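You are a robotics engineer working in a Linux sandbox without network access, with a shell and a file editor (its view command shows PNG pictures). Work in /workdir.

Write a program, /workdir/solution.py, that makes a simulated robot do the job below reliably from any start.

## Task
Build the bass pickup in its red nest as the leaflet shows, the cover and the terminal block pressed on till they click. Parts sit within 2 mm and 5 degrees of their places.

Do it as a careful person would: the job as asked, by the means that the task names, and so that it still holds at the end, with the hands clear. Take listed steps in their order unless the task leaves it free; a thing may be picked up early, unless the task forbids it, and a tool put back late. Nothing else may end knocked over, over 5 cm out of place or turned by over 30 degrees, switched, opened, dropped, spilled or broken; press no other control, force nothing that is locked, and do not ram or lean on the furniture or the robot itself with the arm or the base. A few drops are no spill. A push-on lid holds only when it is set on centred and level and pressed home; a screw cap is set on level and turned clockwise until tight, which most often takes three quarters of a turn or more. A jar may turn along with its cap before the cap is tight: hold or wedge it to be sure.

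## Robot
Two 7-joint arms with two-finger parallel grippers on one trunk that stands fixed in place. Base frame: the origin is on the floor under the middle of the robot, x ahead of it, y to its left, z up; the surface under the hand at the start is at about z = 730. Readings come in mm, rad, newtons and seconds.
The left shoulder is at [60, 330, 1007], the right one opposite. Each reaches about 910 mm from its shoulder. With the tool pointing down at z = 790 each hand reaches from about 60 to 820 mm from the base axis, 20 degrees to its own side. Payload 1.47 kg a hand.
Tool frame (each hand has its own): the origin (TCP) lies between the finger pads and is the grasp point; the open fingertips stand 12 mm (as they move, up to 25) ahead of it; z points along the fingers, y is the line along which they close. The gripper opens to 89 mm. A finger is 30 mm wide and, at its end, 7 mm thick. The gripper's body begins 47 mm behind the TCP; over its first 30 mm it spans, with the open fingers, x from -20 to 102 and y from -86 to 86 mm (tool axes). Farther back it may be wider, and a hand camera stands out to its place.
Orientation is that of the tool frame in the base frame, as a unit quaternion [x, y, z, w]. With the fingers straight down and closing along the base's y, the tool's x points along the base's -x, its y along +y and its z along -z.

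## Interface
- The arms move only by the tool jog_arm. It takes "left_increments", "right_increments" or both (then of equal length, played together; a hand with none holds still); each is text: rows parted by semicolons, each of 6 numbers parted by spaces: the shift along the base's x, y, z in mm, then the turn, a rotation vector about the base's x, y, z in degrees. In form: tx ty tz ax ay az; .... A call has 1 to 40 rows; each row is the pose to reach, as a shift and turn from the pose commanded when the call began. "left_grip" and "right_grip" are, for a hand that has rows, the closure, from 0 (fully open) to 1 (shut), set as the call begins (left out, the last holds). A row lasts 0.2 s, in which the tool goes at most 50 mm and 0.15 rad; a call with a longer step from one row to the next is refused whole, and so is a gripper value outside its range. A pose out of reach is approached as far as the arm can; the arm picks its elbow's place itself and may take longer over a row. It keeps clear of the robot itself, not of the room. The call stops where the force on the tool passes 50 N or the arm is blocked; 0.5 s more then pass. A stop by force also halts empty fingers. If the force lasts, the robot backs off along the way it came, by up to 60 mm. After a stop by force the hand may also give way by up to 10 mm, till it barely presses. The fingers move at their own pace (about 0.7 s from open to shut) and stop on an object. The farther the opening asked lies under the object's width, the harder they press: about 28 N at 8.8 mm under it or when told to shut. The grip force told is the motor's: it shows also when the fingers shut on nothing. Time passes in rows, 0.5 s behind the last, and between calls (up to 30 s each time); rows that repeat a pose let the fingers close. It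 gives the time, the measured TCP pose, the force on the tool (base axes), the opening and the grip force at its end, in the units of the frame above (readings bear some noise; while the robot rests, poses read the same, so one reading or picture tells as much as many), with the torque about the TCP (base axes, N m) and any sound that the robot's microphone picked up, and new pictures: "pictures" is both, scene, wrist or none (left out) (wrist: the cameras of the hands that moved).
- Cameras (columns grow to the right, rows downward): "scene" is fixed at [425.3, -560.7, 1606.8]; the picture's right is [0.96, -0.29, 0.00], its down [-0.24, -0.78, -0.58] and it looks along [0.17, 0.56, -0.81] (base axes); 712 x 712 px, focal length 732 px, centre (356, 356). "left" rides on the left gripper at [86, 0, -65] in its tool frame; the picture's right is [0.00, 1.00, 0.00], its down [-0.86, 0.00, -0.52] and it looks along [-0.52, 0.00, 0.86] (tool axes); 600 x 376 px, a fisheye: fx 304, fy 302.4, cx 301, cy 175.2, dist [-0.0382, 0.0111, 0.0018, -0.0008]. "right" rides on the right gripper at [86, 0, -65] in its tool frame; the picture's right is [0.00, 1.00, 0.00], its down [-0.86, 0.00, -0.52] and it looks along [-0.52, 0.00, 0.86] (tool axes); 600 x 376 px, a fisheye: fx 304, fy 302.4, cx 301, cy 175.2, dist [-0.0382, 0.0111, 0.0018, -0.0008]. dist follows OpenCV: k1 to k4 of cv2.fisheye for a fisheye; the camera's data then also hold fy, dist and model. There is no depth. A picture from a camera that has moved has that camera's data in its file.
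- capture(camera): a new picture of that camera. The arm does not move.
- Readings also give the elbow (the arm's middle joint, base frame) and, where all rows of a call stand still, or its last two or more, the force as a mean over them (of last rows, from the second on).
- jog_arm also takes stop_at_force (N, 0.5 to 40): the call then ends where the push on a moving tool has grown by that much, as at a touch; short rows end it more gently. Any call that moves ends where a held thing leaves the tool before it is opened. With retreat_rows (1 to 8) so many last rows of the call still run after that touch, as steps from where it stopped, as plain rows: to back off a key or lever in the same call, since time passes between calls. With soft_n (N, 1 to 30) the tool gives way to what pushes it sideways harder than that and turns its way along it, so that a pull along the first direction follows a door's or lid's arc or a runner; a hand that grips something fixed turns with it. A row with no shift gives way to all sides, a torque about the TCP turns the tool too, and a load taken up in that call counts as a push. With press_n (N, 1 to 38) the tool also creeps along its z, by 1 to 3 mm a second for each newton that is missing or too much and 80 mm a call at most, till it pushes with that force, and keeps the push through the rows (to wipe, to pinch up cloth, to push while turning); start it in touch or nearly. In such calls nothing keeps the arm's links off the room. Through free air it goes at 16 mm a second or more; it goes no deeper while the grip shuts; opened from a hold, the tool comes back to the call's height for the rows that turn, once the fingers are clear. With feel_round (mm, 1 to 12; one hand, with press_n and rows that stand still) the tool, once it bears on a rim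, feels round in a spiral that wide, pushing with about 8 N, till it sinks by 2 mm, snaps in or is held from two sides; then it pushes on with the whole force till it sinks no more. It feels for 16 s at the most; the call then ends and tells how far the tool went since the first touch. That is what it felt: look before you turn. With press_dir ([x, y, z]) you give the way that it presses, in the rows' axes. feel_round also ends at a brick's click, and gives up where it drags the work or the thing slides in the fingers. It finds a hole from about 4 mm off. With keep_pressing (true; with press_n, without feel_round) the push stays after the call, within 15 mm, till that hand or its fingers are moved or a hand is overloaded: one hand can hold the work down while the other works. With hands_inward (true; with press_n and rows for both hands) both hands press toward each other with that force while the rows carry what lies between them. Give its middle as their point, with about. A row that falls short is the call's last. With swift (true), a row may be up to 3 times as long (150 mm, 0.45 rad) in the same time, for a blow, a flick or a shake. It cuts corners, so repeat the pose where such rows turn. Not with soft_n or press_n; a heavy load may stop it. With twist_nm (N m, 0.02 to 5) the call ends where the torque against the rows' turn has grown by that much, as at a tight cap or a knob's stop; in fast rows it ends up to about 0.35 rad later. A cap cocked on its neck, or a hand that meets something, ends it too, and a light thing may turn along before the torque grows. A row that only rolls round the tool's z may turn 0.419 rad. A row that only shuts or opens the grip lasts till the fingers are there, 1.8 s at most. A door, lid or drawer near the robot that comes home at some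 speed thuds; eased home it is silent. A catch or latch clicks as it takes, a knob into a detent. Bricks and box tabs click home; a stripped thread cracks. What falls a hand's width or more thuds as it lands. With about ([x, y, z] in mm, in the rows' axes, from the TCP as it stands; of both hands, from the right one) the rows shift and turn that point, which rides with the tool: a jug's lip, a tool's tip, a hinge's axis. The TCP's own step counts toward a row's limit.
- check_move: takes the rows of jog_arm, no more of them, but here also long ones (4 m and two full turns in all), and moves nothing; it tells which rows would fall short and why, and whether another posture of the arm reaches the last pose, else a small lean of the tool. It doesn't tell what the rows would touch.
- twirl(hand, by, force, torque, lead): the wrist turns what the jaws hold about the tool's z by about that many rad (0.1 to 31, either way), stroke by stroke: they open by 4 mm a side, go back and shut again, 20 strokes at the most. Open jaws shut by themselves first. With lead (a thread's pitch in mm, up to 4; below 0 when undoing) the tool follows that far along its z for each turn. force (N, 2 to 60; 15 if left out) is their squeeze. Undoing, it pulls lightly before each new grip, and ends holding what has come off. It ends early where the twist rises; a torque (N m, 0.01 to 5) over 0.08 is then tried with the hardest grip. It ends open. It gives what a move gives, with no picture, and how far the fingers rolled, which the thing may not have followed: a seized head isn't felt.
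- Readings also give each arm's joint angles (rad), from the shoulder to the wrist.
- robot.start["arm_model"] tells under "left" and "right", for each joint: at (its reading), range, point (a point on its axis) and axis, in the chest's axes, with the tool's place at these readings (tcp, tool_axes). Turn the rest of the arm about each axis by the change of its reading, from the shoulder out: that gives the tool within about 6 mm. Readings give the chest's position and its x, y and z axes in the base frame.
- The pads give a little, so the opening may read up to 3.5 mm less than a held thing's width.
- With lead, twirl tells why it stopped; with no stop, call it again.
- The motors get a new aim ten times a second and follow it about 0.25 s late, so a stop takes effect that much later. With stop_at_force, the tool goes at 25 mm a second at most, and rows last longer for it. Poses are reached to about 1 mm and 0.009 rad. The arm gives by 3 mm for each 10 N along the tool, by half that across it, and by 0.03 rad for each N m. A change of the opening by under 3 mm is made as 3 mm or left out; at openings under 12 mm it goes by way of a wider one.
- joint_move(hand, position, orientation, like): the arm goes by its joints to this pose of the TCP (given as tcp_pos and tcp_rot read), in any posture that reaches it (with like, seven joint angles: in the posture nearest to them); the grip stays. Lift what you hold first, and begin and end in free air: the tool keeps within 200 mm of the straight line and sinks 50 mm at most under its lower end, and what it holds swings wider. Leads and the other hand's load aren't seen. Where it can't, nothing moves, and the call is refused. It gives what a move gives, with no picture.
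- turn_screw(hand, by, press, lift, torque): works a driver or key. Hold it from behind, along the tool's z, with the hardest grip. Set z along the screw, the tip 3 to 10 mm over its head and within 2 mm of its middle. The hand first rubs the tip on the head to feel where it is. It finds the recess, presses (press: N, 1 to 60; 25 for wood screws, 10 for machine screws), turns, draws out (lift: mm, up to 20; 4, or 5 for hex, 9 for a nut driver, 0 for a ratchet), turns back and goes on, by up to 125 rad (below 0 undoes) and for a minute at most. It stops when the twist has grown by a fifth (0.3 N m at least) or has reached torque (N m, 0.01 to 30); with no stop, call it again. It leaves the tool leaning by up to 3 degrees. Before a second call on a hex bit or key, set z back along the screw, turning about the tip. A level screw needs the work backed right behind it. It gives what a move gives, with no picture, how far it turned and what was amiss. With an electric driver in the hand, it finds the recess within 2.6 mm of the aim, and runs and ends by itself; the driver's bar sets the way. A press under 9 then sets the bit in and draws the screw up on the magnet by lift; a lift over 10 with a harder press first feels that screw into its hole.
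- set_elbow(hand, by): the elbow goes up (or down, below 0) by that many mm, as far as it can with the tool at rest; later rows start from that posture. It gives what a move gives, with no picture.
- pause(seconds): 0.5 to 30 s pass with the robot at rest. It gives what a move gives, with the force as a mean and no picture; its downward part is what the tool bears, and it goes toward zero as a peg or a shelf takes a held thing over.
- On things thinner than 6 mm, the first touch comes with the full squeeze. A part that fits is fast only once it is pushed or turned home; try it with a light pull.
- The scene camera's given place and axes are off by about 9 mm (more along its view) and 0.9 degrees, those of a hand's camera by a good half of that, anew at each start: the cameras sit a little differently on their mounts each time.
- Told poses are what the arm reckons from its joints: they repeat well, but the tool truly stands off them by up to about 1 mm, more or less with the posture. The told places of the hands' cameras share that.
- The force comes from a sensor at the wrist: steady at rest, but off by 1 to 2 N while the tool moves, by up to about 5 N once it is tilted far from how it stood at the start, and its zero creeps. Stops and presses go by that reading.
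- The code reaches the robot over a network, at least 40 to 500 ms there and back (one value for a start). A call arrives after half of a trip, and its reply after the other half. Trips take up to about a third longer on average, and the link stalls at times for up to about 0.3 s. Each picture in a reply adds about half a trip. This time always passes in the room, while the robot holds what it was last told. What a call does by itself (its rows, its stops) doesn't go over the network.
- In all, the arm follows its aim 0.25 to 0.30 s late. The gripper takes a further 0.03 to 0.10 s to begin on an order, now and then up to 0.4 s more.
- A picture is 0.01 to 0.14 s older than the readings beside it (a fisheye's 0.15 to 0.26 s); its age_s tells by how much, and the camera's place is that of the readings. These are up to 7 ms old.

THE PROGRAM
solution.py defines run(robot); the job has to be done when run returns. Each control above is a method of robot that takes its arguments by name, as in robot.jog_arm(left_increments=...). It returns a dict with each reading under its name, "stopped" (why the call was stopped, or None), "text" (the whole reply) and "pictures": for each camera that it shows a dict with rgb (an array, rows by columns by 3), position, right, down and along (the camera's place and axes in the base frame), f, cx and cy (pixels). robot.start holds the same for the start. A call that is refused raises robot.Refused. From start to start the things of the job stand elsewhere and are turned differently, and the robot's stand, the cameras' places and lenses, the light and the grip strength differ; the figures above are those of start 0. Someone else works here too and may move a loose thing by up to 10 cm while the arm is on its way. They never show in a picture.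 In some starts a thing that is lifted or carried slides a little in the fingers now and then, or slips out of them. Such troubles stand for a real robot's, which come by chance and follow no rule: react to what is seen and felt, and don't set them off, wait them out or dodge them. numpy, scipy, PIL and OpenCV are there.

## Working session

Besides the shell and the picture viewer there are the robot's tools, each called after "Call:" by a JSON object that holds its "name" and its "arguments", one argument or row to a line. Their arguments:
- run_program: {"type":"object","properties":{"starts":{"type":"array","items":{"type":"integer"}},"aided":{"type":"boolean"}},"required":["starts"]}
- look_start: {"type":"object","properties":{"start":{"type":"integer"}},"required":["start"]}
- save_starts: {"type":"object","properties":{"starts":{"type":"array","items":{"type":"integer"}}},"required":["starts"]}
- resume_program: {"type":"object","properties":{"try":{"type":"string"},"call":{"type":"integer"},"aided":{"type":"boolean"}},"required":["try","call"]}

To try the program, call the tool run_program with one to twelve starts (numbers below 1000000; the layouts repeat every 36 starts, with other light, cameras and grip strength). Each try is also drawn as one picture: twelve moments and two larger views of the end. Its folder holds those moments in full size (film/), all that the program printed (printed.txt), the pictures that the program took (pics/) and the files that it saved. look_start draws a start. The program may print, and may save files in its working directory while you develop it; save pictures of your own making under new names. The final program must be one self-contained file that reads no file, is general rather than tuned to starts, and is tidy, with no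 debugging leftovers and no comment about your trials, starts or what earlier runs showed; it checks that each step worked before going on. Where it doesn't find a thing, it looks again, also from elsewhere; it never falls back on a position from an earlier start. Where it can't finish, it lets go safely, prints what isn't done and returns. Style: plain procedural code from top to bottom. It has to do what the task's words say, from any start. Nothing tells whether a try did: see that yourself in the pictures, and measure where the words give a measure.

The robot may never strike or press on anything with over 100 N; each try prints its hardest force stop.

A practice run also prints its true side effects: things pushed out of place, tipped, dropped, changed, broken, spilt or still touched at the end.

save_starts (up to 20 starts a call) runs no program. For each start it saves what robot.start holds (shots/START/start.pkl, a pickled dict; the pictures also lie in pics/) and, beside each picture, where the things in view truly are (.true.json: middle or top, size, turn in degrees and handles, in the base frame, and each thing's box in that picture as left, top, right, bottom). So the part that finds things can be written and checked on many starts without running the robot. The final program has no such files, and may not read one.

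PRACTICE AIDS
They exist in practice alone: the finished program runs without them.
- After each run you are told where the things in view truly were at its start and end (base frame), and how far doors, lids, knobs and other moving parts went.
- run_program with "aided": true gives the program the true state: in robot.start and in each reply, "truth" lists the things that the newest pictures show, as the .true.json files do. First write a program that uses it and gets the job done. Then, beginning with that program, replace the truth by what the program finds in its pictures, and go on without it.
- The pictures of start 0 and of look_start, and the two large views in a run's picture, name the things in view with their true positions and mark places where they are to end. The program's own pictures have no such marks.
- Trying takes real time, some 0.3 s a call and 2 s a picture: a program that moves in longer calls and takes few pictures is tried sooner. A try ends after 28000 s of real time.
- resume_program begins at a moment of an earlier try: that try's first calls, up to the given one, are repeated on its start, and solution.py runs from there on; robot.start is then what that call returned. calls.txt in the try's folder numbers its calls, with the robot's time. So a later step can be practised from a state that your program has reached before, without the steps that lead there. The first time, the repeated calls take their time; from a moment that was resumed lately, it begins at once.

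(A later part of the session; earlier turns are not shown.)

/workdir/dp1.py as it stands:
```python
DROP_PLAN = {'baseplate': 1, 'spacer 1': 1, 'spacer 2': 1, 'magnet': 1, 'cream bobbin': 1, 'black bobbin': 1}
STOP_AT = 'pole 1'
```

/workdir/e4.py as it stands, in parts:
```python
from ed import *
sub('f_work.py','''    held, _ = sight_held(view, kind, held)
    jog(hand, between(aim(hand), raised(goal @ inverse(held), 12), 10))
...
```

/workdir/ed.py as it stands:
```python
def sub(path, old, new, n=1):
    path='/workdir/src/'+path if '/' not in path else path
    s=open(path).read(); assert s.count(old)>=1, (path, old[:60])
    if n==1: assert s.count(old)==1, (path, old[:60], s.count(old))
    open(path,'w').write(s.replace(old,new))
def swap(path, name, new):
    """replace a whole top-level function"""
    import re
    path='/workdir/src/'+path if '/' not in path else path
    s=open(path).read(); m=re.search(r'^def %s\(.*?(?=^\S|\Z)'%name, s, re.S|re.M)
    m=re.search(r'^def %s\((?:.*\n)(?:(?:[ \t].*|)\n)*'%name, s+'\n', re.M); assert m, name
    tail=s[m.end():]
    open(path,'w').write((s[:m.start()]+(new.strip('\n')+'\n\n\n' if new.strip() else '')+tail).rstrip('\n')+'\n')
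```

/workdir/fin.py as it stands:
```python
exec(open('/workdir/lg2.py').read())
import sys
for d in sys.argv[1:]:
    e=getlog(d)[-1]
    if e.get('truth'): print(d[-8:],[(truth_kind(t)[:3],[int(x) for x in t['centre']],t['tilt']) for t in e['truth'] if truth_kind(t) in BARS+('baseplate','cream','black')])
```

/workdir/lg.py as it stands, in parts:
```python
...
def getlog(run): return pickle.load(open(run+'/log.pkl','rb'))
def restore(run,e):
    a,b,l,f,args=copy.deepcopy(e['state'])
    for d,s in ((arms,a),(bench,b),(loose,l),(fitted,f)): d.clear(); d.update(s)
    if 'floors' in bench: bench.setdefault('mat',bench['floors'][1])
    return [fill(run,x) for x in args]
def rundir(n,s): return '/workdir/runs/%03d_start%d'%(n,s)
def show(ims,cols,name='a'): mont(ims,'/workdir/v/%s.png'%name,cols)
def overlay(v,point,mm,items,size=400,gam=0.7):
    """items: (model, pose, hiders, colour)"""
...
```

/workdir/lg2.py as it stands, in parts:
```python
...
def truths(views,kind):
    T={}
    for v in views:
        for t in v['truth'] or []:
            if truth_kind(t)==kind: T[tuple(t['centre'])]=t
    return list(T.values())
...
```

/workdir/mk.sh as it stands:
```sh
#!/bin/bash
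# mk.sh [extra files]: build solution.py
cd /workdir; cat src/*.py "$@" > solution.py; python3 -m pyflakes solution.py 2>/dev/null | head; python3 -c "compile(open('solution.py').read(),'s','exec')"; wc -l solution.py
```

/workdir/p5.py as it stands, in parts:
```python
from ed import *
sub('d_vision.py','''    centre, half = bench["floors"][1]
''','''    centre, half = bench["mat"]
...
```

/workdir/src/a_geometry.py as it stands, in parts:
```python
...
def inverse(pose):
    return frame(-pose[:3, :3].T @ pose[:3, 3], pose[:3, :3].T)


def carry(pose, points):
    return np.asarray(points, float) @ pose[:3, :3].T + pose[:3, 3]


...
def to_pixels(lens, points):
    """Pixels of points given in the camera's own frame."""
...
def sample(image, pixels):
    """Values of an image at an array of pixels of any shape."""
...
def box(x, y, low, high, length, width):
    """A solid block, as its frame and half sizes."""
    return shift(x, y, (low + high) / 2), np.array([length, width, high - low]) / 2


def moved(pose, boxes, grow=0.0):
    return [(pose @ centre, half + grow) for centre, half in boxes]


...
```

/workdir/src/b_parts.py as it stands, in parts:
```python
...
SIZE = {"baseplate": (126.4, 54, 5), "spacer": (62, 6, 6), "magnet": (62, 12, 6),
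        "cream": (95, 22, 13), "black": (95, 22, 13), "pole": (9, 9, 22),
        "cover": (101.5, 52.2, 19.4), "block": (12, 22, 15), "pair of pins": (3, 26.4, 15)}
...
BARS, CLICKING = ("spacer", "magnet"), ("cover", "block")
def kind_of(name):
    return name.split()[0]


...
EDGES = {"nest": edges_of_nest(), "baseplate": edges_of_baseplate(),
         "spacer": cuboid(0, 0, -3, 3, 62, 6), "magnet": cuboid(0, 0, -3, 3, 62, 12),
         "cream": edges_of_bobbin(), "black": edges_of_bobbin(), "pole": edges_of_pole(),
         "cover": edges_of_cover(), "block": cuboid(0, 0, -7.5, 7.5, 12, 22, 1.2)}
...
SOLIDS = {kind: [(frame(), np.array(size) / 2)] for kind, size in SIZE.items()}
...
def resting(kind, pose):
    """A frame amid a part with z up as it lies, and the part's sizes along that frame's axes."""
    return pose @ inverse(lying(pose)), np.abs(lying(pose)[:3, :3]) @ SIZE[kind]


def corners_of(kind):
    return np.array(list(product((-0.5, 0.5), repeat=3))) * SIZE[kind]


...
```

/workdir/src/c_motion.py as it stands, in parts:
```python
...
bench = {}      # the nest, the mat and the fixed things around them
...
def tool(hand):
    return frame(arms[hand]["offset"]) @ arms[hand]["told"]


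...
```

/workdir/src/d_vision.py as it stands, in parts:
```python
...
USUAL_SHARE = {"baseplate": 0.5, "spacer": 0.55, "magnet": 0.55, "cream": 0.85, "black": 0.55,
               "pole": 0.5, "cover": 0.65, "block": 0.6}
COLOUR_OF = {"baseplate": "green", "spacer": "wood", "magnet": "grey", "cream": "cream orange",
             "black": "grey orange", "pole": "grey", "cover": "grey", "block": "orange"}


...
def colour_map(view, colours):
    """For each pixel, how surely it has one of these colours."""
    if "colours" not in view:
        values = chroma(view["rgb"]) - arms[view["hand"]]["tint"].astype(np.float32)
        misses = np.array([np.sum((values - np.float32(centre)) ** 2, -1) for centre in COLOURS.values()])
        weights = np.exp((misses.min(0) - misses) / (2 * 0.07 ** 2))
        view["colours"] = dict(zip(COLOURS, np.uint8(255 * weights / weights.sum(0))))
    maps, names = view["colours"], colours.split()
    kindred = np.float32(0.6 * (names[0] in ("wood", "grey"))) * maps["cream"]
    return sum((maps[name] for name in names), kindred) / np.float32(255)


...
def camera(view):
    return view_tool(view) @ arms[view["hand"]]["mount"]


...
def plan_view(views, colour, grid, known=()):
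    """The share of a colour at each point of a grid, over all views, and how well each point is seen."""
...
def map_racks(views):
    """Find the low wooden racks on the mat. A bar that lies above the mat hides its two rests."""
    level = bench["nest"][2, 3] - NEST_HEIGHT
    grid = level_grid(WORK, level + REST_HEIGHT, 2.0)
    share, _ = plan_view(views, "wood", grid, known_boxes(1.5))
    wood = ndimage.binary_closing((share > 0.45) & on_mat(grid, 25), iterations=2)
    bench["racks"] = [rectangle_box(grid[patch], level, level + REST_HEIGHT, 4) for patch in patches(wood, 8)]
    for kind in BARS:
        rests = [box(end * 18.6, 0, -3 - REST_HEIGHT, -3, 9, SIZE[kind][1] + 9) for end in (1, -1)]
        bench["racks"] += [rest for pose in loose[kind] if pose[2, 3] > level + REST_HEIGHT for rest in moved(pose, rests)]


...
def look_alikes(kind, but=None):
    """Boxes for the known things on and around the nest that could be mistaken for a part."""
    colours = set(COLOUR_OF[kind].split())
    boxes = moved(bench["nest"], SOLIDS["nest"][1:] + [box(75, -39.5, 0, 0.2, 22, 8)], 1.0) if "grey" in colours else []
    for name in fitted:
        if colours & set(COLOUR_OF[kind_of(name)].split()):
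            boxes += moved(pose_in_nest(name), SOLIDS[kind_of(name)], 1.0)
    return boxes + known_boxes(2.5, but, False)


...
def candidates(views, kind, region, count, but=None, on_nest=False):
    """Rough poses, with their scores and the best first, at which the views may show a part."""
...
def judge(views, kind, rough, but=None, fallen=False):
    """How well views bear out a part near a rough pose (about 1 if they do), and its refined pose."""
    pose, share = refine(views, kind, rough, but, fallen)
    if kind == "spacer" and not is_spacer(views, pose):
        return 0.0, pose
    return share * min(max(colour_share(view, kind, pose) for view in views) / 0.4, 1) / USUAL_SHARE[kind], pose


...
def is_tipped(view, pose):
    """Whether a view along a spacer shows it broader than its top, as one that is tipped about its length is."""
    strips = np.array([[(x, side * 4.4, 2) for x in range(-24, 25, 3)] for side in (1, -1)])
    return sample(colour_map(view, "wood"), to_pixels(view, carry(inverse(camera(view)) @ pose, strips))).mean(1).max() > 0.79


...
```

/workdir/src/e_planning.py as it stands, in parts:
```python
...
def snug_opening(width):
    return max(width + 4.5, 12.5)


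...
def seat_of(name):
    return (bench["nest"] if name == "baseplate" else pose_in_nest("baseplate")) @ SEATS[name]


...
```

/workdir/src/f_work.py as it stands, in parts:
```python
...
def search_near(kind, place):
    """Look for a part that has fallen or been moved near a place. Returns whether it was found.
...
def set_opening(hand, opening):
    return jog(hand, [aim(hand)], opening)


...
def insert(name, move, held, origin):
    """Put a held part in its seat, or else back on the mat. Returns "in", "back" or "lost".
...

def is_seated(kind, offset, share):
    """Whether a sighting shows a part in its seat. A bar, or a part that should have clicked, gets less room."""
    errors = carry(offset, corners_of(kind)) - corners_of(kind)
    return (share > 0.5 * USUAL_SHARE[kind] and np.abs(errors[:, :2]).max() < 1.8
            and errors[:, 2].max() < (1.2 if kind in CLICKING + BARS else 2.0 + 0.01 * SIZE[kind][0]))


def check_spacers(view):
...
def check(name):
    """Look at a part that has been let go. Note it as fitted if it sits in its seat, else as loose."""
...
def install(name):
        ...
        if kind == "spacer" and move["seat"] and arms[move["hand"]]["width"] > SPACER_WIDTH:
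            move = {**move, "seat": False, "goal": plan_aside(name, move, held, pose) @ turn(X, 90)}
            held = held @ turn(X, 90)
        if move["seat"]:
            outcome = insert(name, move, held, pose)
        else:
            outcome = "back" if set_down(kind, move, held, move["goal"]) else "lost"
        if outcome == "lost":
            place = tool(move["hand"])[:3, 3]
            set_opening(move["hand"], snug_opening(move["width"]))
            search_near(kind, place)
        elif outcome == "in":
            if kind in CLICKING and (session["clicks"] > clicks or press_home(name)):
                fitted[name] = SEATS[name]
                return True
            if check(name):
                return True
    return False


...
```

```bash
cd /workdir && cat > e1.py <<'EOF'
from ed import *
swap('f_work.py', 'is_seated', '''
def is_seated(kind, offset, share):
    """Whether a sighting shows a part in its seat. A bar, or a part that should have clicked, gets less room."""
    errors = carry(offset, corners_of(kind)) - corners_of(kind)
    return (share > 0.5 * USUAL_SHARE[kind] and np.abs(errors[:, :2]).max() < 1.8 and offset[2, 3] > -2.8
            and errors[:, 2].max() < (1.2 if kind in CLICKING + BARS else 2.0 + 0.01 * SIZE[kind][0]))
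''')
sub('f_work.py', '''            place = tool(move["hand"])[:3, 3]
            set_opening(move["hand"], snug_opening(move["width"]))
            search_near(kind, place)
''', '''            place = (tool(move["hand"]) @ held)[:3, 3]
            set_opening(move["hand"], snug_opening(move["width"]))
            if np.linalg.norm(place[:2] - seat_of(name)[:2, 3]) > 5:
                search_near(kind, place)
            elif check(name) if kind not in CLICKING else search_near(kind, place) and False:
                return True
''')
EOF
python3 - <<'EOF'
import sys; sys.path.insert(0,'/workdir')
from ed import *
swap('f_work.py', 'is_seated', '''
def is_seated(kind, offset, share):
    """Whether a sighting shows a part in its seat. A bar, or a part that should have clicked, gets less room."""
    errors = carry(offset, corners_of(kind)) - corners_of(kind)
    return (share > 0.5 * USUAL_SHARE[kind] and np.abs(errors[:, :2]).max() < 1.8 and offset[2, 3] > -2.8
            and errors[:, 2].max() < (1.2 if kind in CLICKING + BARS else 2.0 + 0.01 * SIZE[kind][0]))
''')
sub('f_work.py', '''            place = tool(move["hand"])[:3, 3]
            set_opening(move["hand"], snug_opening(move["width"]))
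            search_near(kind, place)
''', '''            place = (tool(move["hand"]) @ held)[:3, 3]
            set_opening(move["hand"], snug_opening(move["width"]))
            if kind in CLICKING or np.linalg.norm(place[:2] - seat_of(name)[:2, 3]) > 5:
                search_near(kind, place)
            elif check(name):
                return True
''')
EOF
grep -h "sight_fitted pole" runs/016_*/log.txt runs/019_*/log.txt runs/017_*/log.txt | sed 's/.*\[//' | awk '{print $3}' | sort -n | awk '{a[NR]=$1} END{print NR, a[1],a[2],a[3],a[4],a[5],a[6],a[10], "...", a[NR-10],a[NR-5],a[NR-4],a[NR-3],a[NR-2],a[NR-1],a[NR]}'; ./mk.sh dbg.py drops.py dp1.py
```

```text
60 -1.96 -1.63 -1.61 -1.59 -1.54 -1.52 -1.18 ... 0.71 1.58 2.02 8.87 16.99 17.61 18.91
2063 solution.py
```

```bash
cd /workdir && grep -n "DROP" runs/025_start219/log.txt | tail -2; awk '/install cream/{f=1} f' runs/025_start219/log.txt | grep -v "^ *[0-9.]* c[0-9]* *\(!\|lower\|sight_seat\|set_opening\)" | cut -c1-170 | head -40; python3 fin.py runs/025_start219 2>/dev/null | tail -8
```

```text
147: 535.0 c200 DROP at [664.36 -10.58 826.49]
169: 603.7 c229 DROP at [647.86  -0.58 831.19]
 584.3 c220 install cream bobbin True ==========
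 589.0 c221 examine black #221 [712.42 140.76 746.5 ] d[-0.11 -0.58  0.  ] lean 0
 599.1 c227 take black left tilt -0 cost 1.5 drop 4.9 open 32 seat True w 22.1 
 603.7 c229 DROP at [647.86  -0.58 831.19]
 606.5 c231 insert black bobbin lost
 619.6 c235 judge black [680.57  32.74 796.03 -16.05  26.07  52.92] 0.25
 631.5 c237 judge black [686.89  29.85 768.89  48.36  45.29  80.95] 0.33
 652.9 c240 judge black [641.97   4.53 790.05 -67.58 -20.43  93.82] 0.30
 666.2 c242 judge black [640.6   -1.57 788.55 -60.31 -22.87  81.64] 0.31
 691.3 c247 judge black [679.26  28.36 792.2  -55.54 -24.01  55.69] 0.27
 704.4 c249 judge black [680.6   36.41 793.21 -40.73  -8.    53.22] 0.29
 704.4 c249 search_near black False 
 727.7 c254 judge black [642.09  -3.77 786.74  43.95 -35.71  45.94] 0.28
 747.6 c258 judge black [645.11   0.27 786.5  -64.86 -34.82  74.69] 0.27
 769.1 c261 judge black [642.5    4.6  787.23  42.68  43.44  64.18] 0.24
 783.7 c263 judge black [680.3    9.48 786.31 -44.57 -43.06  64.76] 0.27
 800.6 c266 judge black [686.75  38.75 788.36  70.49  45.28  12.27] 0.23
 811.9 c268 judge black [684.07  37.07 771.11 -67.68 -44.41  33.21] 0.26
 811.9 c268 search_near black False 
 847.6 c279 map_parts baseplate: block:[569   0 745]L cream: cover:[ 445 -129  744] magnet: spacer: black: pole:[ 550 -253  751],[517 -60 751],[ 703 -138  751],[ 756 -265
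 866.5 c283 judge black [680.25  27.77 792.72  70.31  47.28  47.43] 0.21
 879.6 c285 judge black [691.04  28.49 774.85 -17.33 -32.01  80.74] 0.20
 901.4 c288 judge black [642.     0.79 788.2   34.03  47.12  65.49] 0.26
 916.0 c290 judge black [644.86   4.87 792.91  69.53  62.03  49.75] 0.30
 939.0 c295 judge black [675.23  32.25 792.07  51.31  49.26  29.64] 0.20
 957.5 c299 judge black [686.78  44.51 785.8   50.56  42.84  36.05] 0.21
 957.5 c299 search_near black False 
 993.9 c310 map_parts baseplate: block:[569   0 745]L cream: cover:[ 445 -129  745] magnet: spacer: black: pole:[ 552 -254  751],[ 757 -266  751],[756 -79 751],[ 704 -138
 993.9 c310 install black bobbin False ==========
1001.3 c311 cpu 70 elbow (625.9, 307) nest [652.41 -26.71 762.  ]
start219 [('bas', [653, -27, 772], 0), ('mag', [652, -17, 768], 0), ('spa', [672, -17, 768], 1), ('spa', [633, -16, 768], 0), ('bla', [665, 18, 791], 1), ('cre', [665, -17, 778], 1)]
```

```bash
cd /workdir && cat > t69.py <<'EOF'
exec(open('/workdir/lg2.py').read())
d=rundir(25,219); L=getlog(d)
e=[e for e in L if e['fn']=='judge' and e['call']==235][0]
V,k,rough=restore(d,e)[:3]
T=truths(V,'black'); print(T)
show([overlay(v,np.array([665,18,791.]),75,[(EDGES['black'],e['result'][1],[],(0,255,255))],size=400) for v in V],3)
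EOF
python3 t69.py
```

```text
[{'name': 'black coil bobbin', 'centre': [665.0, 18.0, 791.0], 'size': [95.0, 22.0, 13.0], 'yaw': -133.0, 'tilt': 1, 'foot_top_z': [783.0, 798.0]}]
```

View /workdir/v/a.png

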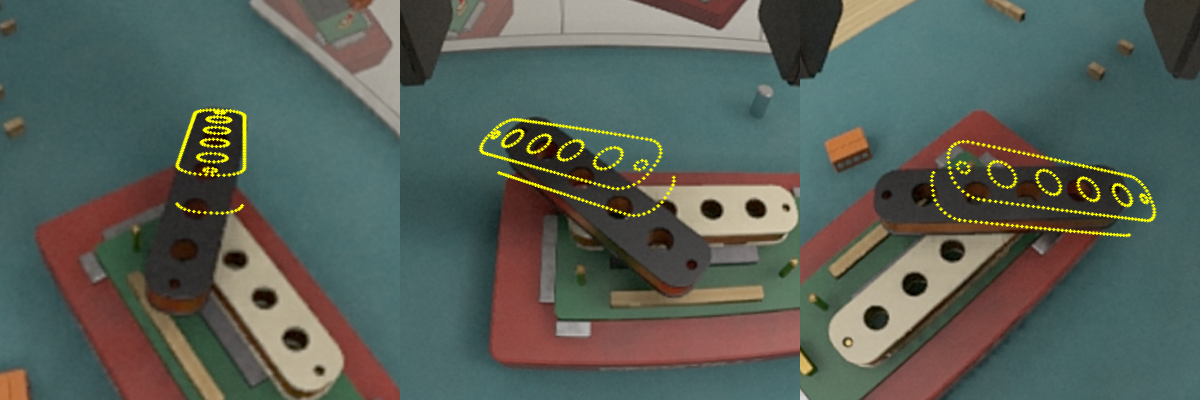

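```bash
cd /workdir && cat > t70.py <<'EOF'
exec(open('/workdir/lg2.py').read())
R=[]
for d in sorted(glob.glob('/workdir/runs/01[3-9]_*')+glob.glob('/workdir/runs/02*')):
    if not os.path.exists(d+'/log.pkl'): continue
    for e in getlog(d):
        if e['fn']=='examine' and e['state'][4][1] in('black','cream') and e['result'] is not None:
            v,k,g=restore(d,e); P=e['result']
            rest,(l,w,h)=resting(k,P)
            spots=np.array([(x,y,h/2) for x in np.linspace(-35,35,15) for y in(-8,8)])
            px=to_pixels(v,carry(inverse(camera(v))@rest,spots)); colour_map(v,'grey')
            R.append((k,d[-12:],*[round(float(sample(v['colours'][c].astype(np.float32),px).mean()/255),2) for c in('grey','cream','wood','mat')],round(float(sample(v['light'].mean(2),px).mean()/np.median(v['light'].mean(2))),2)))
for k in('black','cream'):
    r=[x for x in R if x[0]==k]; print(k,len(r))
    for x in sorted(r,key=lambda x:x[2]*(1 if k=='black' else -1))[:6]: print('  ',x)
    print('  lum',np.percentile([x[-1] for x in r],(0,5,50,95,100)))
EOF
timeout 550 python3 t70.py
```

```text
black 47
   ('black', '016_start156', 0.8, 0.19, 0.0, 0.0, 0.1)
   ('black', '025_start219', 0.8, 0.2, 0.0, 0.0, 0.11)
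   ('black', '016_start157', 0.81, 0.19, 0.0, 0.0, 0.32)
   ('black', '025_start217', 0.81, 0.18, 0.0, 0.0, 0.11)
   ('black', '025_start217', 0.81, 0.19, 0.0, 0.0, 0.07)
   ('black', '013_start149', 0.82, 0.17, 0.0, 0.0, 0.11)
  lum [0.06 0.07 0.37 0.53 0.68]
cream 31
   ('cream', '025_start217', 0.43, 0.22, 0.0, 0.33, 0.21)
   ('cream', '016_start160', 0.07, 0.88, 0.04, 0.0, 5.12)
   ('cream', '016_start154', 0.02, 0.78, 0.2, 0.0, 7.79)
   ('cream', '016_start157', 0.02, 0.83, 0.15, 0.0, 7.99)
   ('cream', '018_start216', 0.02, 0.8, 0.17, 0.0, 6.55)
   ('cream', '025_start216', 0.02, 0.81, 0.16, 0.0, 6.17)
  lum [0.19 1.49 4.97 7.39 7.99]
```

```bash
cd /workdir && python3 - <<'EOF'
import sys; sys.path.insert(0,'/workdir')
from ed import *
sub('d_vision.py','''COLOUR_OF = {"baseplate": "green", "spacer": "wood", "magnet": "grey", "cream": "cream orange",
             "black": "grey orange", "pole": "grey", "cover": "grey", "block": "orange"}
''','''# Wood and steel shade into cream where they shine: "pale" counts cream in part.
WOOD, STEEL = "wood pale", "grey pale"
COLOUR_OF = {"baseplate": "green", "spacer": WOOD, "magnet": STEEL, "cream": "cream orange",
             "black": "grey orange", "pole": STEEL, "cover": STEEL, "block": "orange"}
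''')
sub('d_vision.py','''    maps, names = view["colours"], colours.split()
    kindred = np.float32(0.6 * (names[0] in ("wood", "grey"))) * maps["cream"]
    return sum((maps[name] for name in names), kindred) / np.float32(255)
''','''        view["colours"]["pale"] = np.uint8(0.6 * view["colours"]["cream"])
    return sum(view["colours"][name] / np.float32(255) for name in colours.split())
''')
sub('d_vision.py','plan_view(views, "wood",','plan_view(views, WOOD,',2)
sub('d_vision.py','colour_map(view, "wood")','colour_map(view, WOOD)')
sub('d_vision.py','''    colours = set(COLOUR_OF[kind].split())
    boxes = moved(bench["nest"], SOLIDS["nest"][1:] + [box(75, -39.5, 0, 0.2, 22, 8)], 1.0) if "grey" in colours else []
    for name in fitted:
        if colours & set(COLOUR_OF[kind_of(name)].split()):
''','''    colour = COLOUR_OF[kind].split()[0]
    boxes = moved(bench["nest"], SOLIDS["nest"][1:] + [box(75, -39.5, 0, 0.2, 22, 8)], 1.0) if colour == "grey" else []
    for name in fitted:
        if COLOUR_OF[kind_of(name)].startswith(colour):
''')
EOF
grep -n '"wood"\|"grey"' src/*.py | cut -c1-150; cat t57.py; cat > t71.py <<'EOF'
exec(open('/workdir/lg2.py').read())
for d in sorted(glob.glob('/workdir/runs/018_*')+glob.glob('/workdir/runs/025*')):
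    L=getlog(d); cand=None; n=0
    for e in L:
        if e['fn']=='candidates' and e['state'][4][1]=='black' and len(e['state'][4][0])==1 and len(e['state'][4])==4: cand=e
        if e['fn']=='judge' and e['state'][4][1]=='black' and cand is not None and n<3:
            V,k,rough=restore(d,e)[:3]; T=truths(V,'black')
            if not T: continue
            t=np.array(T[0]['centre']); a=restore(d,cand); cand=None; n+=1
            C=candidates(*a,on_nest=True)[:2]
            print(d[-12:],e['call'],t,T[0]['tilt'],'old %.2f'%e['result'][0],end=' ')
            for s,p in C:
                m,P=judge(V,'black',p,fallen=True); print('| s%.2f d%.0f -> %.2f d%.1f'%(s,np.linalg.norm(p[:3,3]-t),m,np.linalg.norm(P[:3,3]-t)),end=' ')
            print()
EOF
timeout 550 python3 t71.py
```

```text
src/d_vision.py:6:COLOURS = {"mat": (0, 0), "wood": (0.57, -0.33), "grey": (0.43, -0.01), "green": (-0.07, -0.35),
src/d_vision.py:363:    boxes = moved(bench["nest"], SOLIDS["nest"][1:] + [box(75, -39.5, 0, 0.2, 22, 8)], 1.0) if colour == "grey" else []
exec(open('/workdir/lg2.py').read())
import sys
for d in sorted(sum((glob.glob('/workdir/runs/%s_*'%r) for r in sys.argv[1:]),[])):
    for e in getlog(d):
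        if e['fn']=='judge':
            V,k,rough=e['state'][4][:3]; m,P=e['result']; T=truths(V[-1:],k) or truths(V,k)
            t=min(T,key=lambda t:np.linalg.norm(P[:3,3]-t['centre'])) if T else {'centre':[0,0,0],'tilt':-1}
            print(d[-3:],V[-1]['id'],k[:3],'%.2f'%m,P[:3,3].round().astype(int),'err',(P[:3,3]-t['centre']).round(1),'lean %.0f/%d'%(lean(P[:3,2]),t['tilt']))
025_start216 282 [620. -25. 746.] 0 old 0.95 | s0.62 d2 -> 0.95 d0.8 | s0.19 d55 -> 0.95 d0.8 
025_start217 331 [659. 195. 759.] 16 old 0.52 | s0.57 d12 -> 0.52 d0.5 | s0.50 d30 -> 0.52 d0.5 
025_start217 347 [641.  83. 778.] 0 old 0.73 | s0.48 d10 -> 0.73 d0.7 | s0.17 d44 -> 0.43 d4.0 
025_start217 355 [641.  84. 778.] 0 old 0.95 | s0.63 d10 -> 0.97 d1.2 | s0.18 d62 -> 0.57 d5.8 
025_start219 235 [665.  18. 791.] 1 old 0.25 | s0.52 d3 -> 0.77 d0.6 | s0.50 d40 -> 0.77 d0.6 
025_start219 240 [665.  18. 791.] 1 old 0.30 | s0.50 d4 -> 0.86 d1.1 | s0.43 d32 -> 0.86 d1.2 
025_start219 247 [665.  18. 791.] 1 old 0.27 | s0.57 d3 -> 0.54 d3.1 | s0.47 d69 -> 0.23 d21.1 
```

```bash
cd /workdir && ./mk.sh dbg.py drops.py dp1.py
```

```text
2064 solution.py
```

Call:
{"name": "run_program", "arguments": {
  "starts": [217,219,220,222,225,229],
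  "aided": true
}}

```text
start 217: the program ran to its end; ended at 751 s after 292 calls; force stops 0; side effects: none; picture: runs/026_start217/film.png
truly, at the start (base frame, mm): pickup baseplate middle [457.0, 234.0, 748.0], turned 57.0 degrees; bar magnet middle [628.0, 265.0, 751.0], turned -90.0 degrees; maple spacer middle [618.0, 365.0, 751.0], turned -90.0 degrees; maple spacer middle [658.0, 365.0, 751.0], turned -90.0 degrees; black coil bobbin middle [703.0, 445.0, 746.0], turned -94.0 degrees; cream coil bobbin middle [805.0, 379.0, 746.0], turned -179.0 degrees; pole piece middle [631.0, -40.0, 751.0], turned 41.0 degrees; pole piece middle [721.0, -12.0, 751.0], turned -112.0 degrees; pole piece middle [509.0, 0.0, 751.0], turned -156.0 degrees; pole piece middle [548.0, 84.0, 751.0], turned -47.0 degrees; pole piece middle [662.0, -47.0, 751.0], turned 150.0 degrees; pole piece middle [588.0, -154.0, 751.0], turned 8.0 degrees; pole piece middle [667.0, -288.0, 751.0], turned 141.0 degrees; pole piece middle [749.0, -246.0, 751.0], turned 132.0 degrees; pickup cover middle [528.0, -229.0, 750.0], turned 65.0 degrees; terminal block middle [715.0, -111.0, 746.0], turned 176.0 degrees
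truly, at the end (base frame, mm): pickup baseplate middle [652.0, 73.0, 772.0], turned -90.0 degrees; maple spacer middle [632.0, 83.0, 768.0], turned 90.0 degrees; black coil bobbin middle [641.0, 83.0, 778.0], turned -90.0 degrees; cream coil bobbin middle [664.0, 83.0, 778.0], turned 90.0 degrees; pole piece middle [631.0, -40.0, 751.0], turned 41.0 degrees; pole piece middle [721.0, -12.0, 751.0], turned -112.0 degrees; pole piece middle [509.0, 0.0, 751.0], turned -156.0 degrees; pole piece middle [548.0, 84.0, 751.0], turned -47.0 degrees; pole piece middle [662.0, -47.0, 751.0], turned 150.0 degrees; pole piece middle [588.0, -154.0, 751.0], turned 8.0 degrees; pole piece middle [667.0, -288.0, 751.0], turned 141.0 degrees; pole piece middle [749.0, -246.0, 751.0], turned 132.0 degrees; pickup cover middle [528.0, -229.0, 750.0], turned 65.0 degrees; terminal block middle [715.0, -111.0, 746.0], turned 176.0 degrees
Had to stop: test ends
Not done: pole 1, pole 2, pole 3, pole 4, pole 5, pole 6, pole 7, pole 8, cover, block

start 219: the program ran to its end; ended at 523 s after 183 calls; force stops 0; side effects: none; picture: runs/026_start219/film.png
truly, at the start (base frame, mm): pickup baseplate middle [467.0, 150.0, 748.0], turned 83.0 degrees; bar magnet middle [627.0, 165.0, 751.0], turned -90.0 degrees; maple spacer middle [617.0, 265.0, 751.0], turned -90.0 degrees; maple spacer middle [657.0, 265.0, 751.0], turned -90.0 degrees; black coil bobbin middle [713.0, 141.0, 746.0], turned -168.0 degrees; cream coil bobbin middle [810.0, 302.0, 746.0], turned 36.0 degrees; pole piece middle [549.0, -254.0, 751.0], turned 31.0 degrees; pole piece middle [703.0, -138.0, 751.0], turned 149.0 degrees; pole piece middle [624.0, -426.0, 751.0], turned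 158.0 degrees; pole piece middle [668.0, -332.0, 751.0], turned -105.0 degrees; pole piece middle [516.0, -60.0, 751.0], turned -147.0 degrees; pole piece middle [756.0, -266.0, 751.0], turned 17.0 degrees; pole piece middle [754.0, -78.0, 751.0], turned 129.0 degrees; pole piece middle [492.0, -211.0, 751.0], turned -39.0 degrees; pickup cover middle [444.0, -128.0, 745.0], turned 66.0 degrees; terminal block middle [569.0, 0.0, 746.0], turned 162.0 degrees
truly, at the end (base frame, mm): pickup baseplate middle [652.0, -27.0, 772.0], turned -90.0 degrees; bar magnet middle [652.0, -17.0, 768.0], turned -89.0 degrees; maple spacer middle [632.0, -17.0, 768.0], turned -90.0 degrees; maple spacer middle [672.0, -17.0, 768.0], turned -90.0 degrees; black coil bobbin middle [713.0, 141.0, 746.0], turned -168.0 degrees; cream coil bobbin middle [795.0, 270.0, 746.0], turned 24.0 degrees; pole piece middle [549.0, -254.0, 751.0], turned 31.0 degrees; pole piece middle [703.0, -138.0, 751.0], turned 149.0 degrees; pole piece middle [624.0, -426.0, 751.0], turned 158.0 degrees; pole piece middle [668.0, -332.0, 751.0], turned -105.0 degrees; pole piece middle [516.0, -60.0, 751.0], turned -147.0 degrees; pole piece middle [756.0, -266.0, 751.0], turned 17.0 degrees; pole piece middle [754.0, -78.0, 751.0], turned 129.0 degrees; pole piece middle [492.0, -211.0, 751.0], turned -39.0 degrees; pickup cover middle [444.0, -128.0, 745.0], turned 66.0 degrees; terminal block middle [568.0, 1.0, 746.0], turned 164.0 degrees
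Had to stop: row 1 steps farther than a row can; nothing moved
Not done: cream bobbin, black bobbin, pole 1, pole 2, pole 3, pole 4, pole 5, pole 6, pole 7, pole 8, cover, block

start 220: the program ran to its end; ended at 1327 s after 465 calls; force stops 0; side effects: none; picture: runs/026_start220/film.png
truly, at the start (base frame, mm): pickup baseplate middle [513.0, -3.0, 748.0], turned 64.0 degrees; bar magnet middle [678.0, 65.0, 751.0], turned -90.0 degrees; maple spacer middle [668.0, 165.0, 751.0], turned -90.0 degrees; maple spacer middle [708.0, 165.0, 751.0], turned -90.0 degrees; black coil bobbin middle [662.0, 259.0, 746.0], turned 19.0 degrees; cream coil bobbin middle [817.0, 154.0, 746.0], turned -170.0 degrees; pole piece middle [726.0, -395.0, 751.0], turned -76.0 degrees; pole piece middle [529.0, -170.0, 751.0], turned 19.0 degrees; pole piece middle [490.0, -330.0, 741.0], turned -71.0 degrees; pole piece middle [756.0, -283.0, 751.0], turned -116.0 degrees; pole piece middle [626.0, -102.0, 751.0], turned -164.0 degrees; pole piece middle [684.0, -262.0, 751.0], turned -118.0 degrees; pole piece middle [629.0, -343.0, 751.0], turned 165.0 degrees; pole piece middle [807.0, -201.0, 751.0], turned 167.0 degrees; pickup cover middle [547.0, -423.0, 750.0], turned -17.0 degrees; terminal block middle [716.0, -425.0, 746.0], turned -23.0 degrees
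truly, at the end (base frame, mm): pickup baseplate middle [703.0, -127.0, 772.0], turned -90.0 degrees; bar magnet middle [703.0, -118.0, 768.0], turned 90.0 degrees; maple spacer middle [683.0, -117.0, 768.0], turned -90.0 degrees; black coil bobbin middle [691.0, -118.0, 778.0], turned -90.0 degrees; cream coil bobbin middle [715.0, -118.0, 778.0], turned -90.0 degrees; pole piece middle [726.0, -395.0, 751.0], turned -76.0 degrees; pole piece middle [529.0, -170.0, 751.0], turned 19.0 degrees; pole piece middle [490.0, -330.0, 741.0], turned -71.0 degrees; pole piece middle [756.0, -283.0, 751.0], turned -116.0 degrees; pole piece middle [612.0, -100.0, 745.0], turned -94.0 degrees; pole piece middle [684.0, -262.0, 751.0], turned -118.0 degrees; pole piece middle [629.0, -343.0, 751.0], turned 165.0 degrees; pole piece middle [807.0, -201.0, 751.0], turned 167.0 degrees; pickup cover middle [547.0, -423.0, 750.0], turned -17.0 degrees; terminal block middle [716.0, -425.0, 746.0], turned -23.0 degrees
Had to stop: test ends
Not done: pole 1, pole 2, pole 3, pole 4, pole 5, pole 6, pole 7, pole 8, cover, block

start 222: the program ran to its end; ended at 653 s after 268 calls; force stops 0; side effects: none; picture: runs/026_start222/film.png
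truly, at the start (base frame, mm): pickup baseplate middle [593.0, 355.0, 750.0], turned 11.0 degrees; bar magnet middle [627.0, 165.0, 751.0], turned -90.0 degrees; maple spacer middle [617.0, 265.0, 751.0], turned -90.0 degrees; maple spacer middle [657.0, 265.0, 751.0], turned -90.0 degrees; black coil bobbin middle [547.0, 178.0, 746.0], turned 148.0 degrees; cream coil bobbin middle [767.0, 15.0, 746.0], turned 80.0 degrees; pole piece middle [661.0, -142.0, 751.0], turned -124.0 degrees; pole piece middle [586.0, -79.0, 751.0], turned -122.0 degrees; pole piece middle [495.0, -155.0, 751.0], turned 146.0 degrees; pole piece middle [606.0, -217.0, 751.0], turned 75.0 degrees; pole piece middle [623.0, -343.0, 751.0], turned 86.0 degrees; pole piece middle [752.0, -83.0, 751.0], turned 9.0 degrees; pole piece middle [585.0, -30.0, 751.0], turned -165.0 degrees; pole piece middle [670.0, -234.0, 751.0], turned -179.0 degrees; pickup cover middle [455.0, -54.0, 747.0], turned -54.0 degrees; terminal block middle [751.0, -115.0, 746.0], turned -48.0 degrees
truly, at the end (base frame, mm): pickup baseplate middle [652.0, -26.0, 772.0], turned -90.0 degrees; black coil bobbin middle [641.0, -16.0, 778.0], turned 90.0 degrees; cream coil bobbin middle [664.0, -16.0, 778.0], turned 90.0 degrees; pole piece middle [661.0, -142.0, 751.0], turned -124.0 degrees; pole piece middle [586.0, -79.0, 751.0], turned -122.0 degrees; pole piece middle [495.0, -155.0, 751.0], turned 146.0 degrees; pole piece middle [623.0, -343.0, 751.0], turned 86.0 degrees; pole piece middle [752.0, -83.0, 751.0], turned 9.0 degrees; pole piece middle [585.0, -30.0, 751.0], turned -165.0 degrees; pickup cover middle [455.0, -54.0, 747.0], turned -54.0 degrees; terminal block middle [751.0, -115.0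, 746.0], turned -48.0 degrees
Had to stop: test ends
Not done: pole 1, pole 2, pole 3, pole 4, pole 5, pole 6, pole 7, pole 8, cover, block

start 225: the program ran to its end; ended at 653 s after 264 calls; force stops 0; side effects: none; picture: runs/026_start225/film.png
truly, at the start (base frame, mm): pickup baseplate middle [504.0, 167.0, 748.0], turned 13.0 degrees; bar magnet middle [677.0, 115.0, 751.0], turned -90.0 degrees; maple spacer middle [667.0, 215.0, 751.0], turned -90.0 degrees; maple spacer middle [707.0, 215.0, 751.0], turned -90.0 degrees; black coil bobbin middle [752.0, 86.0, 746.0], turned -175.0 degrees; cream coil bobbin middle [894.0, 194.0, 746.0], turned 37.0 degrees; pole piece middle [531.0, -28.0, 751.0], turned 168.0 degrees; pole piece middle [589.0, -5.0, 751.0], turned -47.0 degrees; pole piece middle [624.0, -109.0, 751.0], turned -24.0 degrees; pole piece middle [600.0, -213.0, 751.0], turned -128.0 degrees; pole piece middle [668.0, -193.0, 751.0], turned -53.0 degrees; pole piece middle [708.0, -187.0, 751.0], turned 50.0 degrees; pole piece middle [547.0, -130.0, 751.0], turned -158.0 degrees; pole piece middle [507.0, -219.0, 741.0], turned 5.0 degrees; pickup cover middle [719.0, -474.0, 750.0], turned 154.0 degrees; terminal block middle [604.0, -75.0, 746.0], turned -36.0 degrees
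truly, at the end (base frame, mm): pickup baseplate middle [703.0, -76.0, 772.0], turned -90.0 degrees; bar magnet middle [677.0, 115.0, 751.0], turned -90.0 degrees; maple spacer middle [580.0, 58.0, 743.0], turned 176.0 degrees; maple spacer middle [579.0, 49.0, 743.0], turned -180.0 degrees; pole piece middle [531.0, -28.0, 751.0], turned 168.0 degrees; pole piece middle [589.0, -5.0, 751.0], turned -47.0 degrees; pole piece middle [624.0, -109.0, 751.0], turned -24.0 degrees; pole piece middle [600.0, -213.0, 751.0], turned -128.0 degrees; pole piece middle [668.0, -193.0, 751.0], turned -53.0 degrees; pole piece middle [708.0, -187.0, 751.0], turned 50.0 degrees; pole piece middle [547.0, -130.0, 751.0], turned -158.0 degrees; pole piece middle [507.0, -219.0, 741.0], turned 5.0 degrees; pickup cover middle [719.0, -474.0, 750.0], turned 154.0 degrees; terminal block middle [604.0, -75.0, 746.0], turned -36.0 degrees
Not done: spacer 1, spacer 2, magnet, cream bobbin, black bobbin, pole 1, pole 2, pole 3, pole 4, pole 5, pole 6, pole 7, pole 8, cover, block

start 229: the program ran to its end; ended at 1048 s after 381 calls; force stops 0; side effects: none; picture: runs/026_start229/film.png
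truly, at the start (base frame, mm): pickup baseplate middle [617.0, 194.0, 750.0], turned -89.0 degrees; bar magnet middle [677.0, 65.0, 751.0], turned -90.0 degrees; maple spacer middle [667.0, 165.0, 751.0], turned -90.0 degrees; maple spacer middle [707.0, 165.0, 751.0], turned -90.0 degrees; black coil bobbin middle [811.0, 209.0, 746.0], turned 142.0 degrees; cream coil bobbin middle [823.0, 110.0, 746.0], turned -90.0 degrees; pole piece middle [546.0, -269.0, 751.0], turned -108.0 degrees; pole piece middle [771.0, -390.0, 751.0], turned -14.0 degrees; pole piece middle [705.0, -270.0, 751.0], turned -92.0 degrees; pole piece middle [635.0, -198.0, 751.0], turned 111.0 degrees; pole piece middle [620.0, -25.0, 751.0], turned 30.0 degrees; pole piece middle [703.0, -355.0, 751.0], turned -34.0 degrees; pole piece middle [650.0, -277.0, 751.0], turned 23.0 degrees; pole piece middle [778.0, -295.0, 751.0], turned -140.0 degrees; pickup cover middle [525.0, -98.0, 749.0], turned -153.0 degrees; terminal block middle [781.0, -462.0, 746.0], turned 76.0 degrees
truly, at the end (base frame, mm): pickup baseplate middle [702.0, -127.0, 772.0], turned -90.0 degrees; bar magnet middle [702.0, -117.0, 768.0], turned -90.0 degrees; maple spacer middle [682.0, -117.0, 769.0], turned -90.0 degrees; black coil bobbin middle [631.0, -75.0, 746.0], turned 94.0 degrees; cream coil bobbin middle [714.0, -117.0, 778.0], turned -90.0 degrees; pole piece middle [546.0, -269.0, 751.0], turned -108.0 degrees; pole piece middle [771.0, -390.0, 751.0], turned -14.0 degrees; pole piece middle [705.0, -270.0, 751.0], turned -92.0 degrees; pole piece middle [635.0, -198.0, 751.0], turned 111.0 degrees; pole piece middle [620.0, -25.0, 751.0], turned 30.0 degrees; pole piece middle [703.0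, -355.0, 751.0], turned -34.0 degrees; pole piece middle [650.0, -277.0, 751.0], turned 23.0 degrees; pole piece middle [778.0, -295.0, 751.0], turned -140.0 degrees; pickup cover middle [525.0, -98.0, 749.0], turned -153.0 degrees; terminal block middle [781.0, -462.0, 746.0], turned 76.0 degrees
Not done: black bobbin, pole 1, pole 2, pole 3, pole 4, pole 5, pole 6, pole 7, pole 8, cover, block
```

```bash
cd /workdir && cat > brief.sh <<'EOF'
#!/bin/bash
# brief.sh run start [from-pattern]
awk -v p="${3:-.}" '$0~p{f=1} f' /workdir/runs/$1_start$2/log.txt | grep -v "^ *[0-9.]* c[0-9]* *\(! *F \|lower\|sight_seat\|set_opening\|feel_top -\?[01]\.\)" | sed 's/^ *[0-9.]* //; s/  */ /g' | cut -c1-${W:-140}
EOF
chmod +x brief.sh; tail -7 runs/026_start219/log.txt | cut -c1-200; tail -3 runs/026_start219/calls.txt | cut -c1-300; ./brief.sh 026 225 "install baseplate" | head -70
```

```text
 504.2 c173 install magnet True ==========
 507.8 c174 examine cream #174 [809.77 301.23 746.55] d[ 1.14 -0.42  0.  ] lean 0
 513.5 c177 lower free left [-0.26 -0.18 -0.23] F [-0.8 -0.9 -0.5]
 514.8 c178 set_opening shut to 22.1
 516.5 c179 take cream left tilt 14 cost 2.4 drop 0.0 open 32 seat True w 22.1 
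 518.7 c180    ! the held thing left the tool  F [-0.5 -0.3 -0.4] w 0.0
 522.8 c181 cpu 21 elbow (627.1, 6) nest [652.47 -27.03 762.05]
180 518.7 s jog_arm
181 522.8 s jog_arm
182 523.1 s capture
c45 install baseplate True ==========
c47 examine spacer #47 [667.2 215.92 750.83] d[-1.78 1.39 0. ] lean 0
c55 take spacer left tilt -0 cost 4.0 drop 0.0 open 16 seat False w 5.8 
c56 sight_held spacer #56 [ 0.47 0.14 -0.09 -0.07 0.32 -0.31] 0.64
c61 set_down spacer True
c63 examine spacer #63 [579.42 49.74 742.83] d[-0.4 -0.42 0. ] lean 0
c71 take spacer right tilt 7 cost 2.5 drop 0.6 open 16 seat True w 5.8 
c73 DROP at [701.03 -48.28 824.61]
c75 insert spacer 1 lost
c81 judge spacer [630.24 -30.65 740.91 -1.82 -1.97 123.2 ] 1.09
c81 search_near spacer True [630.24 -30.65 740.91 -1.82 -1.97 123.2 ]
c82 examine spacer #82 [630.88 -31.16 740.93] d[ 0.64 -0.5 0.02] lean 2
c90 take spacer right tilt 6 cost 2.5 drop 0.6 open 16 seat True w 6.5 
c91 sight_held spacer #91 [-0.2 -0.03 0.06 0.1 0.09 0.05] 0.53
c98 set_down spacer True
c100 examine spacer #100 [580.97 50.09 742.83] d[0.44 0.03 0. ] lean 90
c108 take spacer left tilt -0 cost 2.5 drop 0.0 open 72 seat False w 61.9 
c109 sight_held spacer #109 [-1.21 -0.4 0.21 0.13 -0.13 -0.21] 0.22
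c114 set_down spacer True
c116 examine spacer #116 [579.62 55.46 742.83] d[-0.01 5.57 0. ] lean 0
c117 examine spacer #117 [579.63 55.76 742.83] d[0.01 0.29 0. ] lean 0
c125 take spacer right tilt 7 cost 2.5 drop 0.6 open 16 seat True w 5.8 
c126 sight_held spacer #126 [-0.67 0.03 0.07 0.05 0.09 0.39] 0.59
c126 sight_held spacer #126 [-0.67 0.03 0.07 0.05 0.09 0.39] 0.59
c127 sight_held spacer #127 [-0.55 0.1 0.08 0.01 0.03 0.27] 0.56
c130 ! the held thing left the tool {'l went since the first touch': [2.7, 1.4, 2.9]} F [0.5 0.5 1.6] w 0.0
c130 feel_in spacer 1 False [2.94 0.95 3.6 ] drop 0.6
c130 insert spacer 1 lost
c133 sight_fitted spacer 1 #133 [-0.18 -0.31 0.63 45.1 0.66 0.32] 0.48
c134 sight_fitted spacer 1 #134 [-0.18 0.35 -0.18 45.19 0.48 -0. ] 0.38
c134 check spacer 1 NOT SEATED
c135 examine spacer #135 [722.66 -65.99 767.83] d[-0.34 0.25 -0.33] lean 45
c143 take spacer right tilt 7 cost 5.1 drop 0.0 open 72 seat False w 61.9 
c144 sight_held spacer #144 [-0.38 -0.04 0.39 0.27 -1.08 -0.07] 0.22
c149 set_down spacer True
c150 examine spacer #150 [580.59 53.93 742.83] d[0.42 3.77 0. ] lean 0
c158 take spacer right tilt 7 cost 2.5 drop 0.6 open 16 seat True w 6.5 
c159 sight_held spacer #159 [-0.74 -0.05 0.08 -0.01 -0.59 -0.1 ] 0.68
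c166 set_down spacer True
c168 examine spacer #168 [635.4 70.44 742.83] d[55.95 19.93 0. ] lean 0
c171 judge spacer [639.89 72.33 741.94 -0.57 -8.5 174.64] 1.18
c171 search_near spacer True [639.89 72.33 741.94 -0.57 -8.5 174.64]
c173 examine spacer #173 [639.95 72.49 741.96] d[0.06 0.16 0.02] lean 6
c181 take spacer right tilt 7 cost 2.5 drop 0.6 open 16 seat True w 6.5 
c182 sight_held spacer #182 [ 0.3 -0.01 0.07 0.06 0.23 -0.02] 0.71
c189 set_down spacer True
c191 examine spacer #191 [580.07 49.56 742.83] d[ 0.14 -0.27 0. ] lean 90
c199 take spacer left tilt -0 cost 2.5 drop 0.0 open 72 seat False w 61.9 
c200 sight_held spacer #200 [ 1.22 -0.28 0.1 0.08 0.02 0.33] 0.17
c205 set_down spacer True
c207 examine spacer #207 [579.84 56.1 742.83] d[-0.12 6.06 0. ] lean 0
c208 examine spacer #208 [580.13 55.94 742.83] d[ 0.29 -0.16 0. ] lean 0
c215 ! the held thing left the tool F [ 0.4 -0.2 1.2] w 0.0
c217 take spacer right tilt 7 cost 2.5 drop 0.6 open 16 seat True w 15.8 FAILED
c221 judge spacer [524.83 59.37 738.35 25.75 22.5 88.58] 0.00
c223 judge spacer [602.85 105.33 744.6 -5.27 -0.11 0.01] 0.00
c226 judge spacer [524.94 177.24 740.44 -43.31 -53.38 -42.77] 0.00
c229 judge spacer [678.1 -69.41 762.12 -3.7 -3.78 89.71] 0.00
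c233 judge spacer [602.52 175.4 742.83 0. 0. 179.96] 0.00
c235 judge spacer [668.63 230.55 752.43 -36.77 66.51 53.68] 0.00
c235 search_near spacer False 
c236 examine spacer #236 [707.07 215.57 750.83] d[-1.07 -0.24 0. ] lean 0
c244 take spacer left tilt -0 cost 4.0 drop 0.0 open 16 seat False w 5.8 
c245 sight_held spacer #245 [ 0.88 0.02 -0.02 0. -0.24 0.02] 0.64
c250 set_down spacer True
c252 examine spacer #252 [578.93 49.2 742.83] d[-1.31 -0.35 0. ] lean 0
c259 take spacer right tilt 7 cost 2.5 drop 0.6 open 16 seat True w 15.8 FAILED
c262 judge spacer [535.31 57.07 760.86 -30.63 63.26 92.99] 0.52
c262 search_near spacer True [535.31 57.07 760.86 -30.63 63.26 92.99]
c262 install spacer 1 False ==========
```

```bash
cd /workdir && awk '$2 ~ /^c(12[5-9]|130|20[89]|21[0-8]|25[3-9])$/' runs/026_start225/log.txt | cut -c1-170; sed -n '208,218p' runs/026_start225/calls.txt | cut -c1-100
```

```text
 312.3 c125 take spacer right tilt 7 cost 2.5 drop 0.6 open 16 seat True w 5.8 
 316.5 c126 sight_held spacer #126 [-0.67  0.03  0.07  0.05  0.09  0.39] 0.59
 316.5 c126 sight_held spacer #126 [-0.67  0.03  0.07  0.05  0.09  0.39] 0.59
 316.5 c126 sight_seat    d[ 0.93  0.14  0.31 -0.08  0.06 -0.42] err [ 0.35 -0.31 12.03  0.02  0.06  0.7 ]
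 318.0 c127 sight_held spacer #127 [-0.55  0.1   0.08  0.01  0.03  0.27] 0.56
 318.0 c127 sight_seat    d[ 0.53 -0.23  0.85  0.17  0.24 -0.33] err [ 0.43 -0.17  5.3   0.18  0.1  -0.01]
 321.2 c129 lower touch left [-0.06 -0.55  1.74] F [0.6 0.4 0.6]
 327.5 c130    ! the held thing left the tool {'l went since the first touch': [2.7, 1.4, 2.9]} F [0.5 0.5 1.6] w 0.0
 327.5 c130 feel_in spacer 1 False [2.94 0.95 3.6 ] drop 0.6
 327.5 c130 insert spacer 1 lost
 495.6 c208 examine spacer #208 [580.13  55.94 742.83] d[ 0.29 -0.16  0.  ] lean 0
 500.3 c210 lower touch left [0.14 0.48 8.28] F [ 0.2 -0.1  0.7]
 501.3 c211 feel_top 0.3
 505.7 c214 lower free left [ 0.   -0.12  0.19] F [ 0.3 -0.1  0. ]
 507.5 c215    ! the held thing left the tool  F [ 0.4 -0.2  1.2] w 0.0
 507.5 c215 set_opening shut to 0.0
 510.1 c217 take spacer right tilt 7 cost 2.5 drop 0.6 open 16 seat True w 15.8 FAILED
 629.8 c254 lower touch left [-0.4   0.62  8.48] F [0.4 0.1 0.7]
 630.8 c255 feel_top 0.5
 635.1 c258 lower touch left [ 0.79 -0.28  3.99] F [ 0.8 -0.5  1. ]
 636.7 c259 take spacer right tilt 7 cost 2.5 drop 0.6 open 16 seat True w 15.8 FAILED
208 495.6 s jog_arm
209 496.9 s jog_arm
210 500.3 s jog_arm
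211 501.3 s jog_arm
212 502.5 s jog_arm
213 503.3 s jog_arm
214 505.7 s jog_arm
215 507.5 s jog_arm
216 508.5 s jog_arm
217 510.1 s jog_arm
218 512.6 s jog_arm
```

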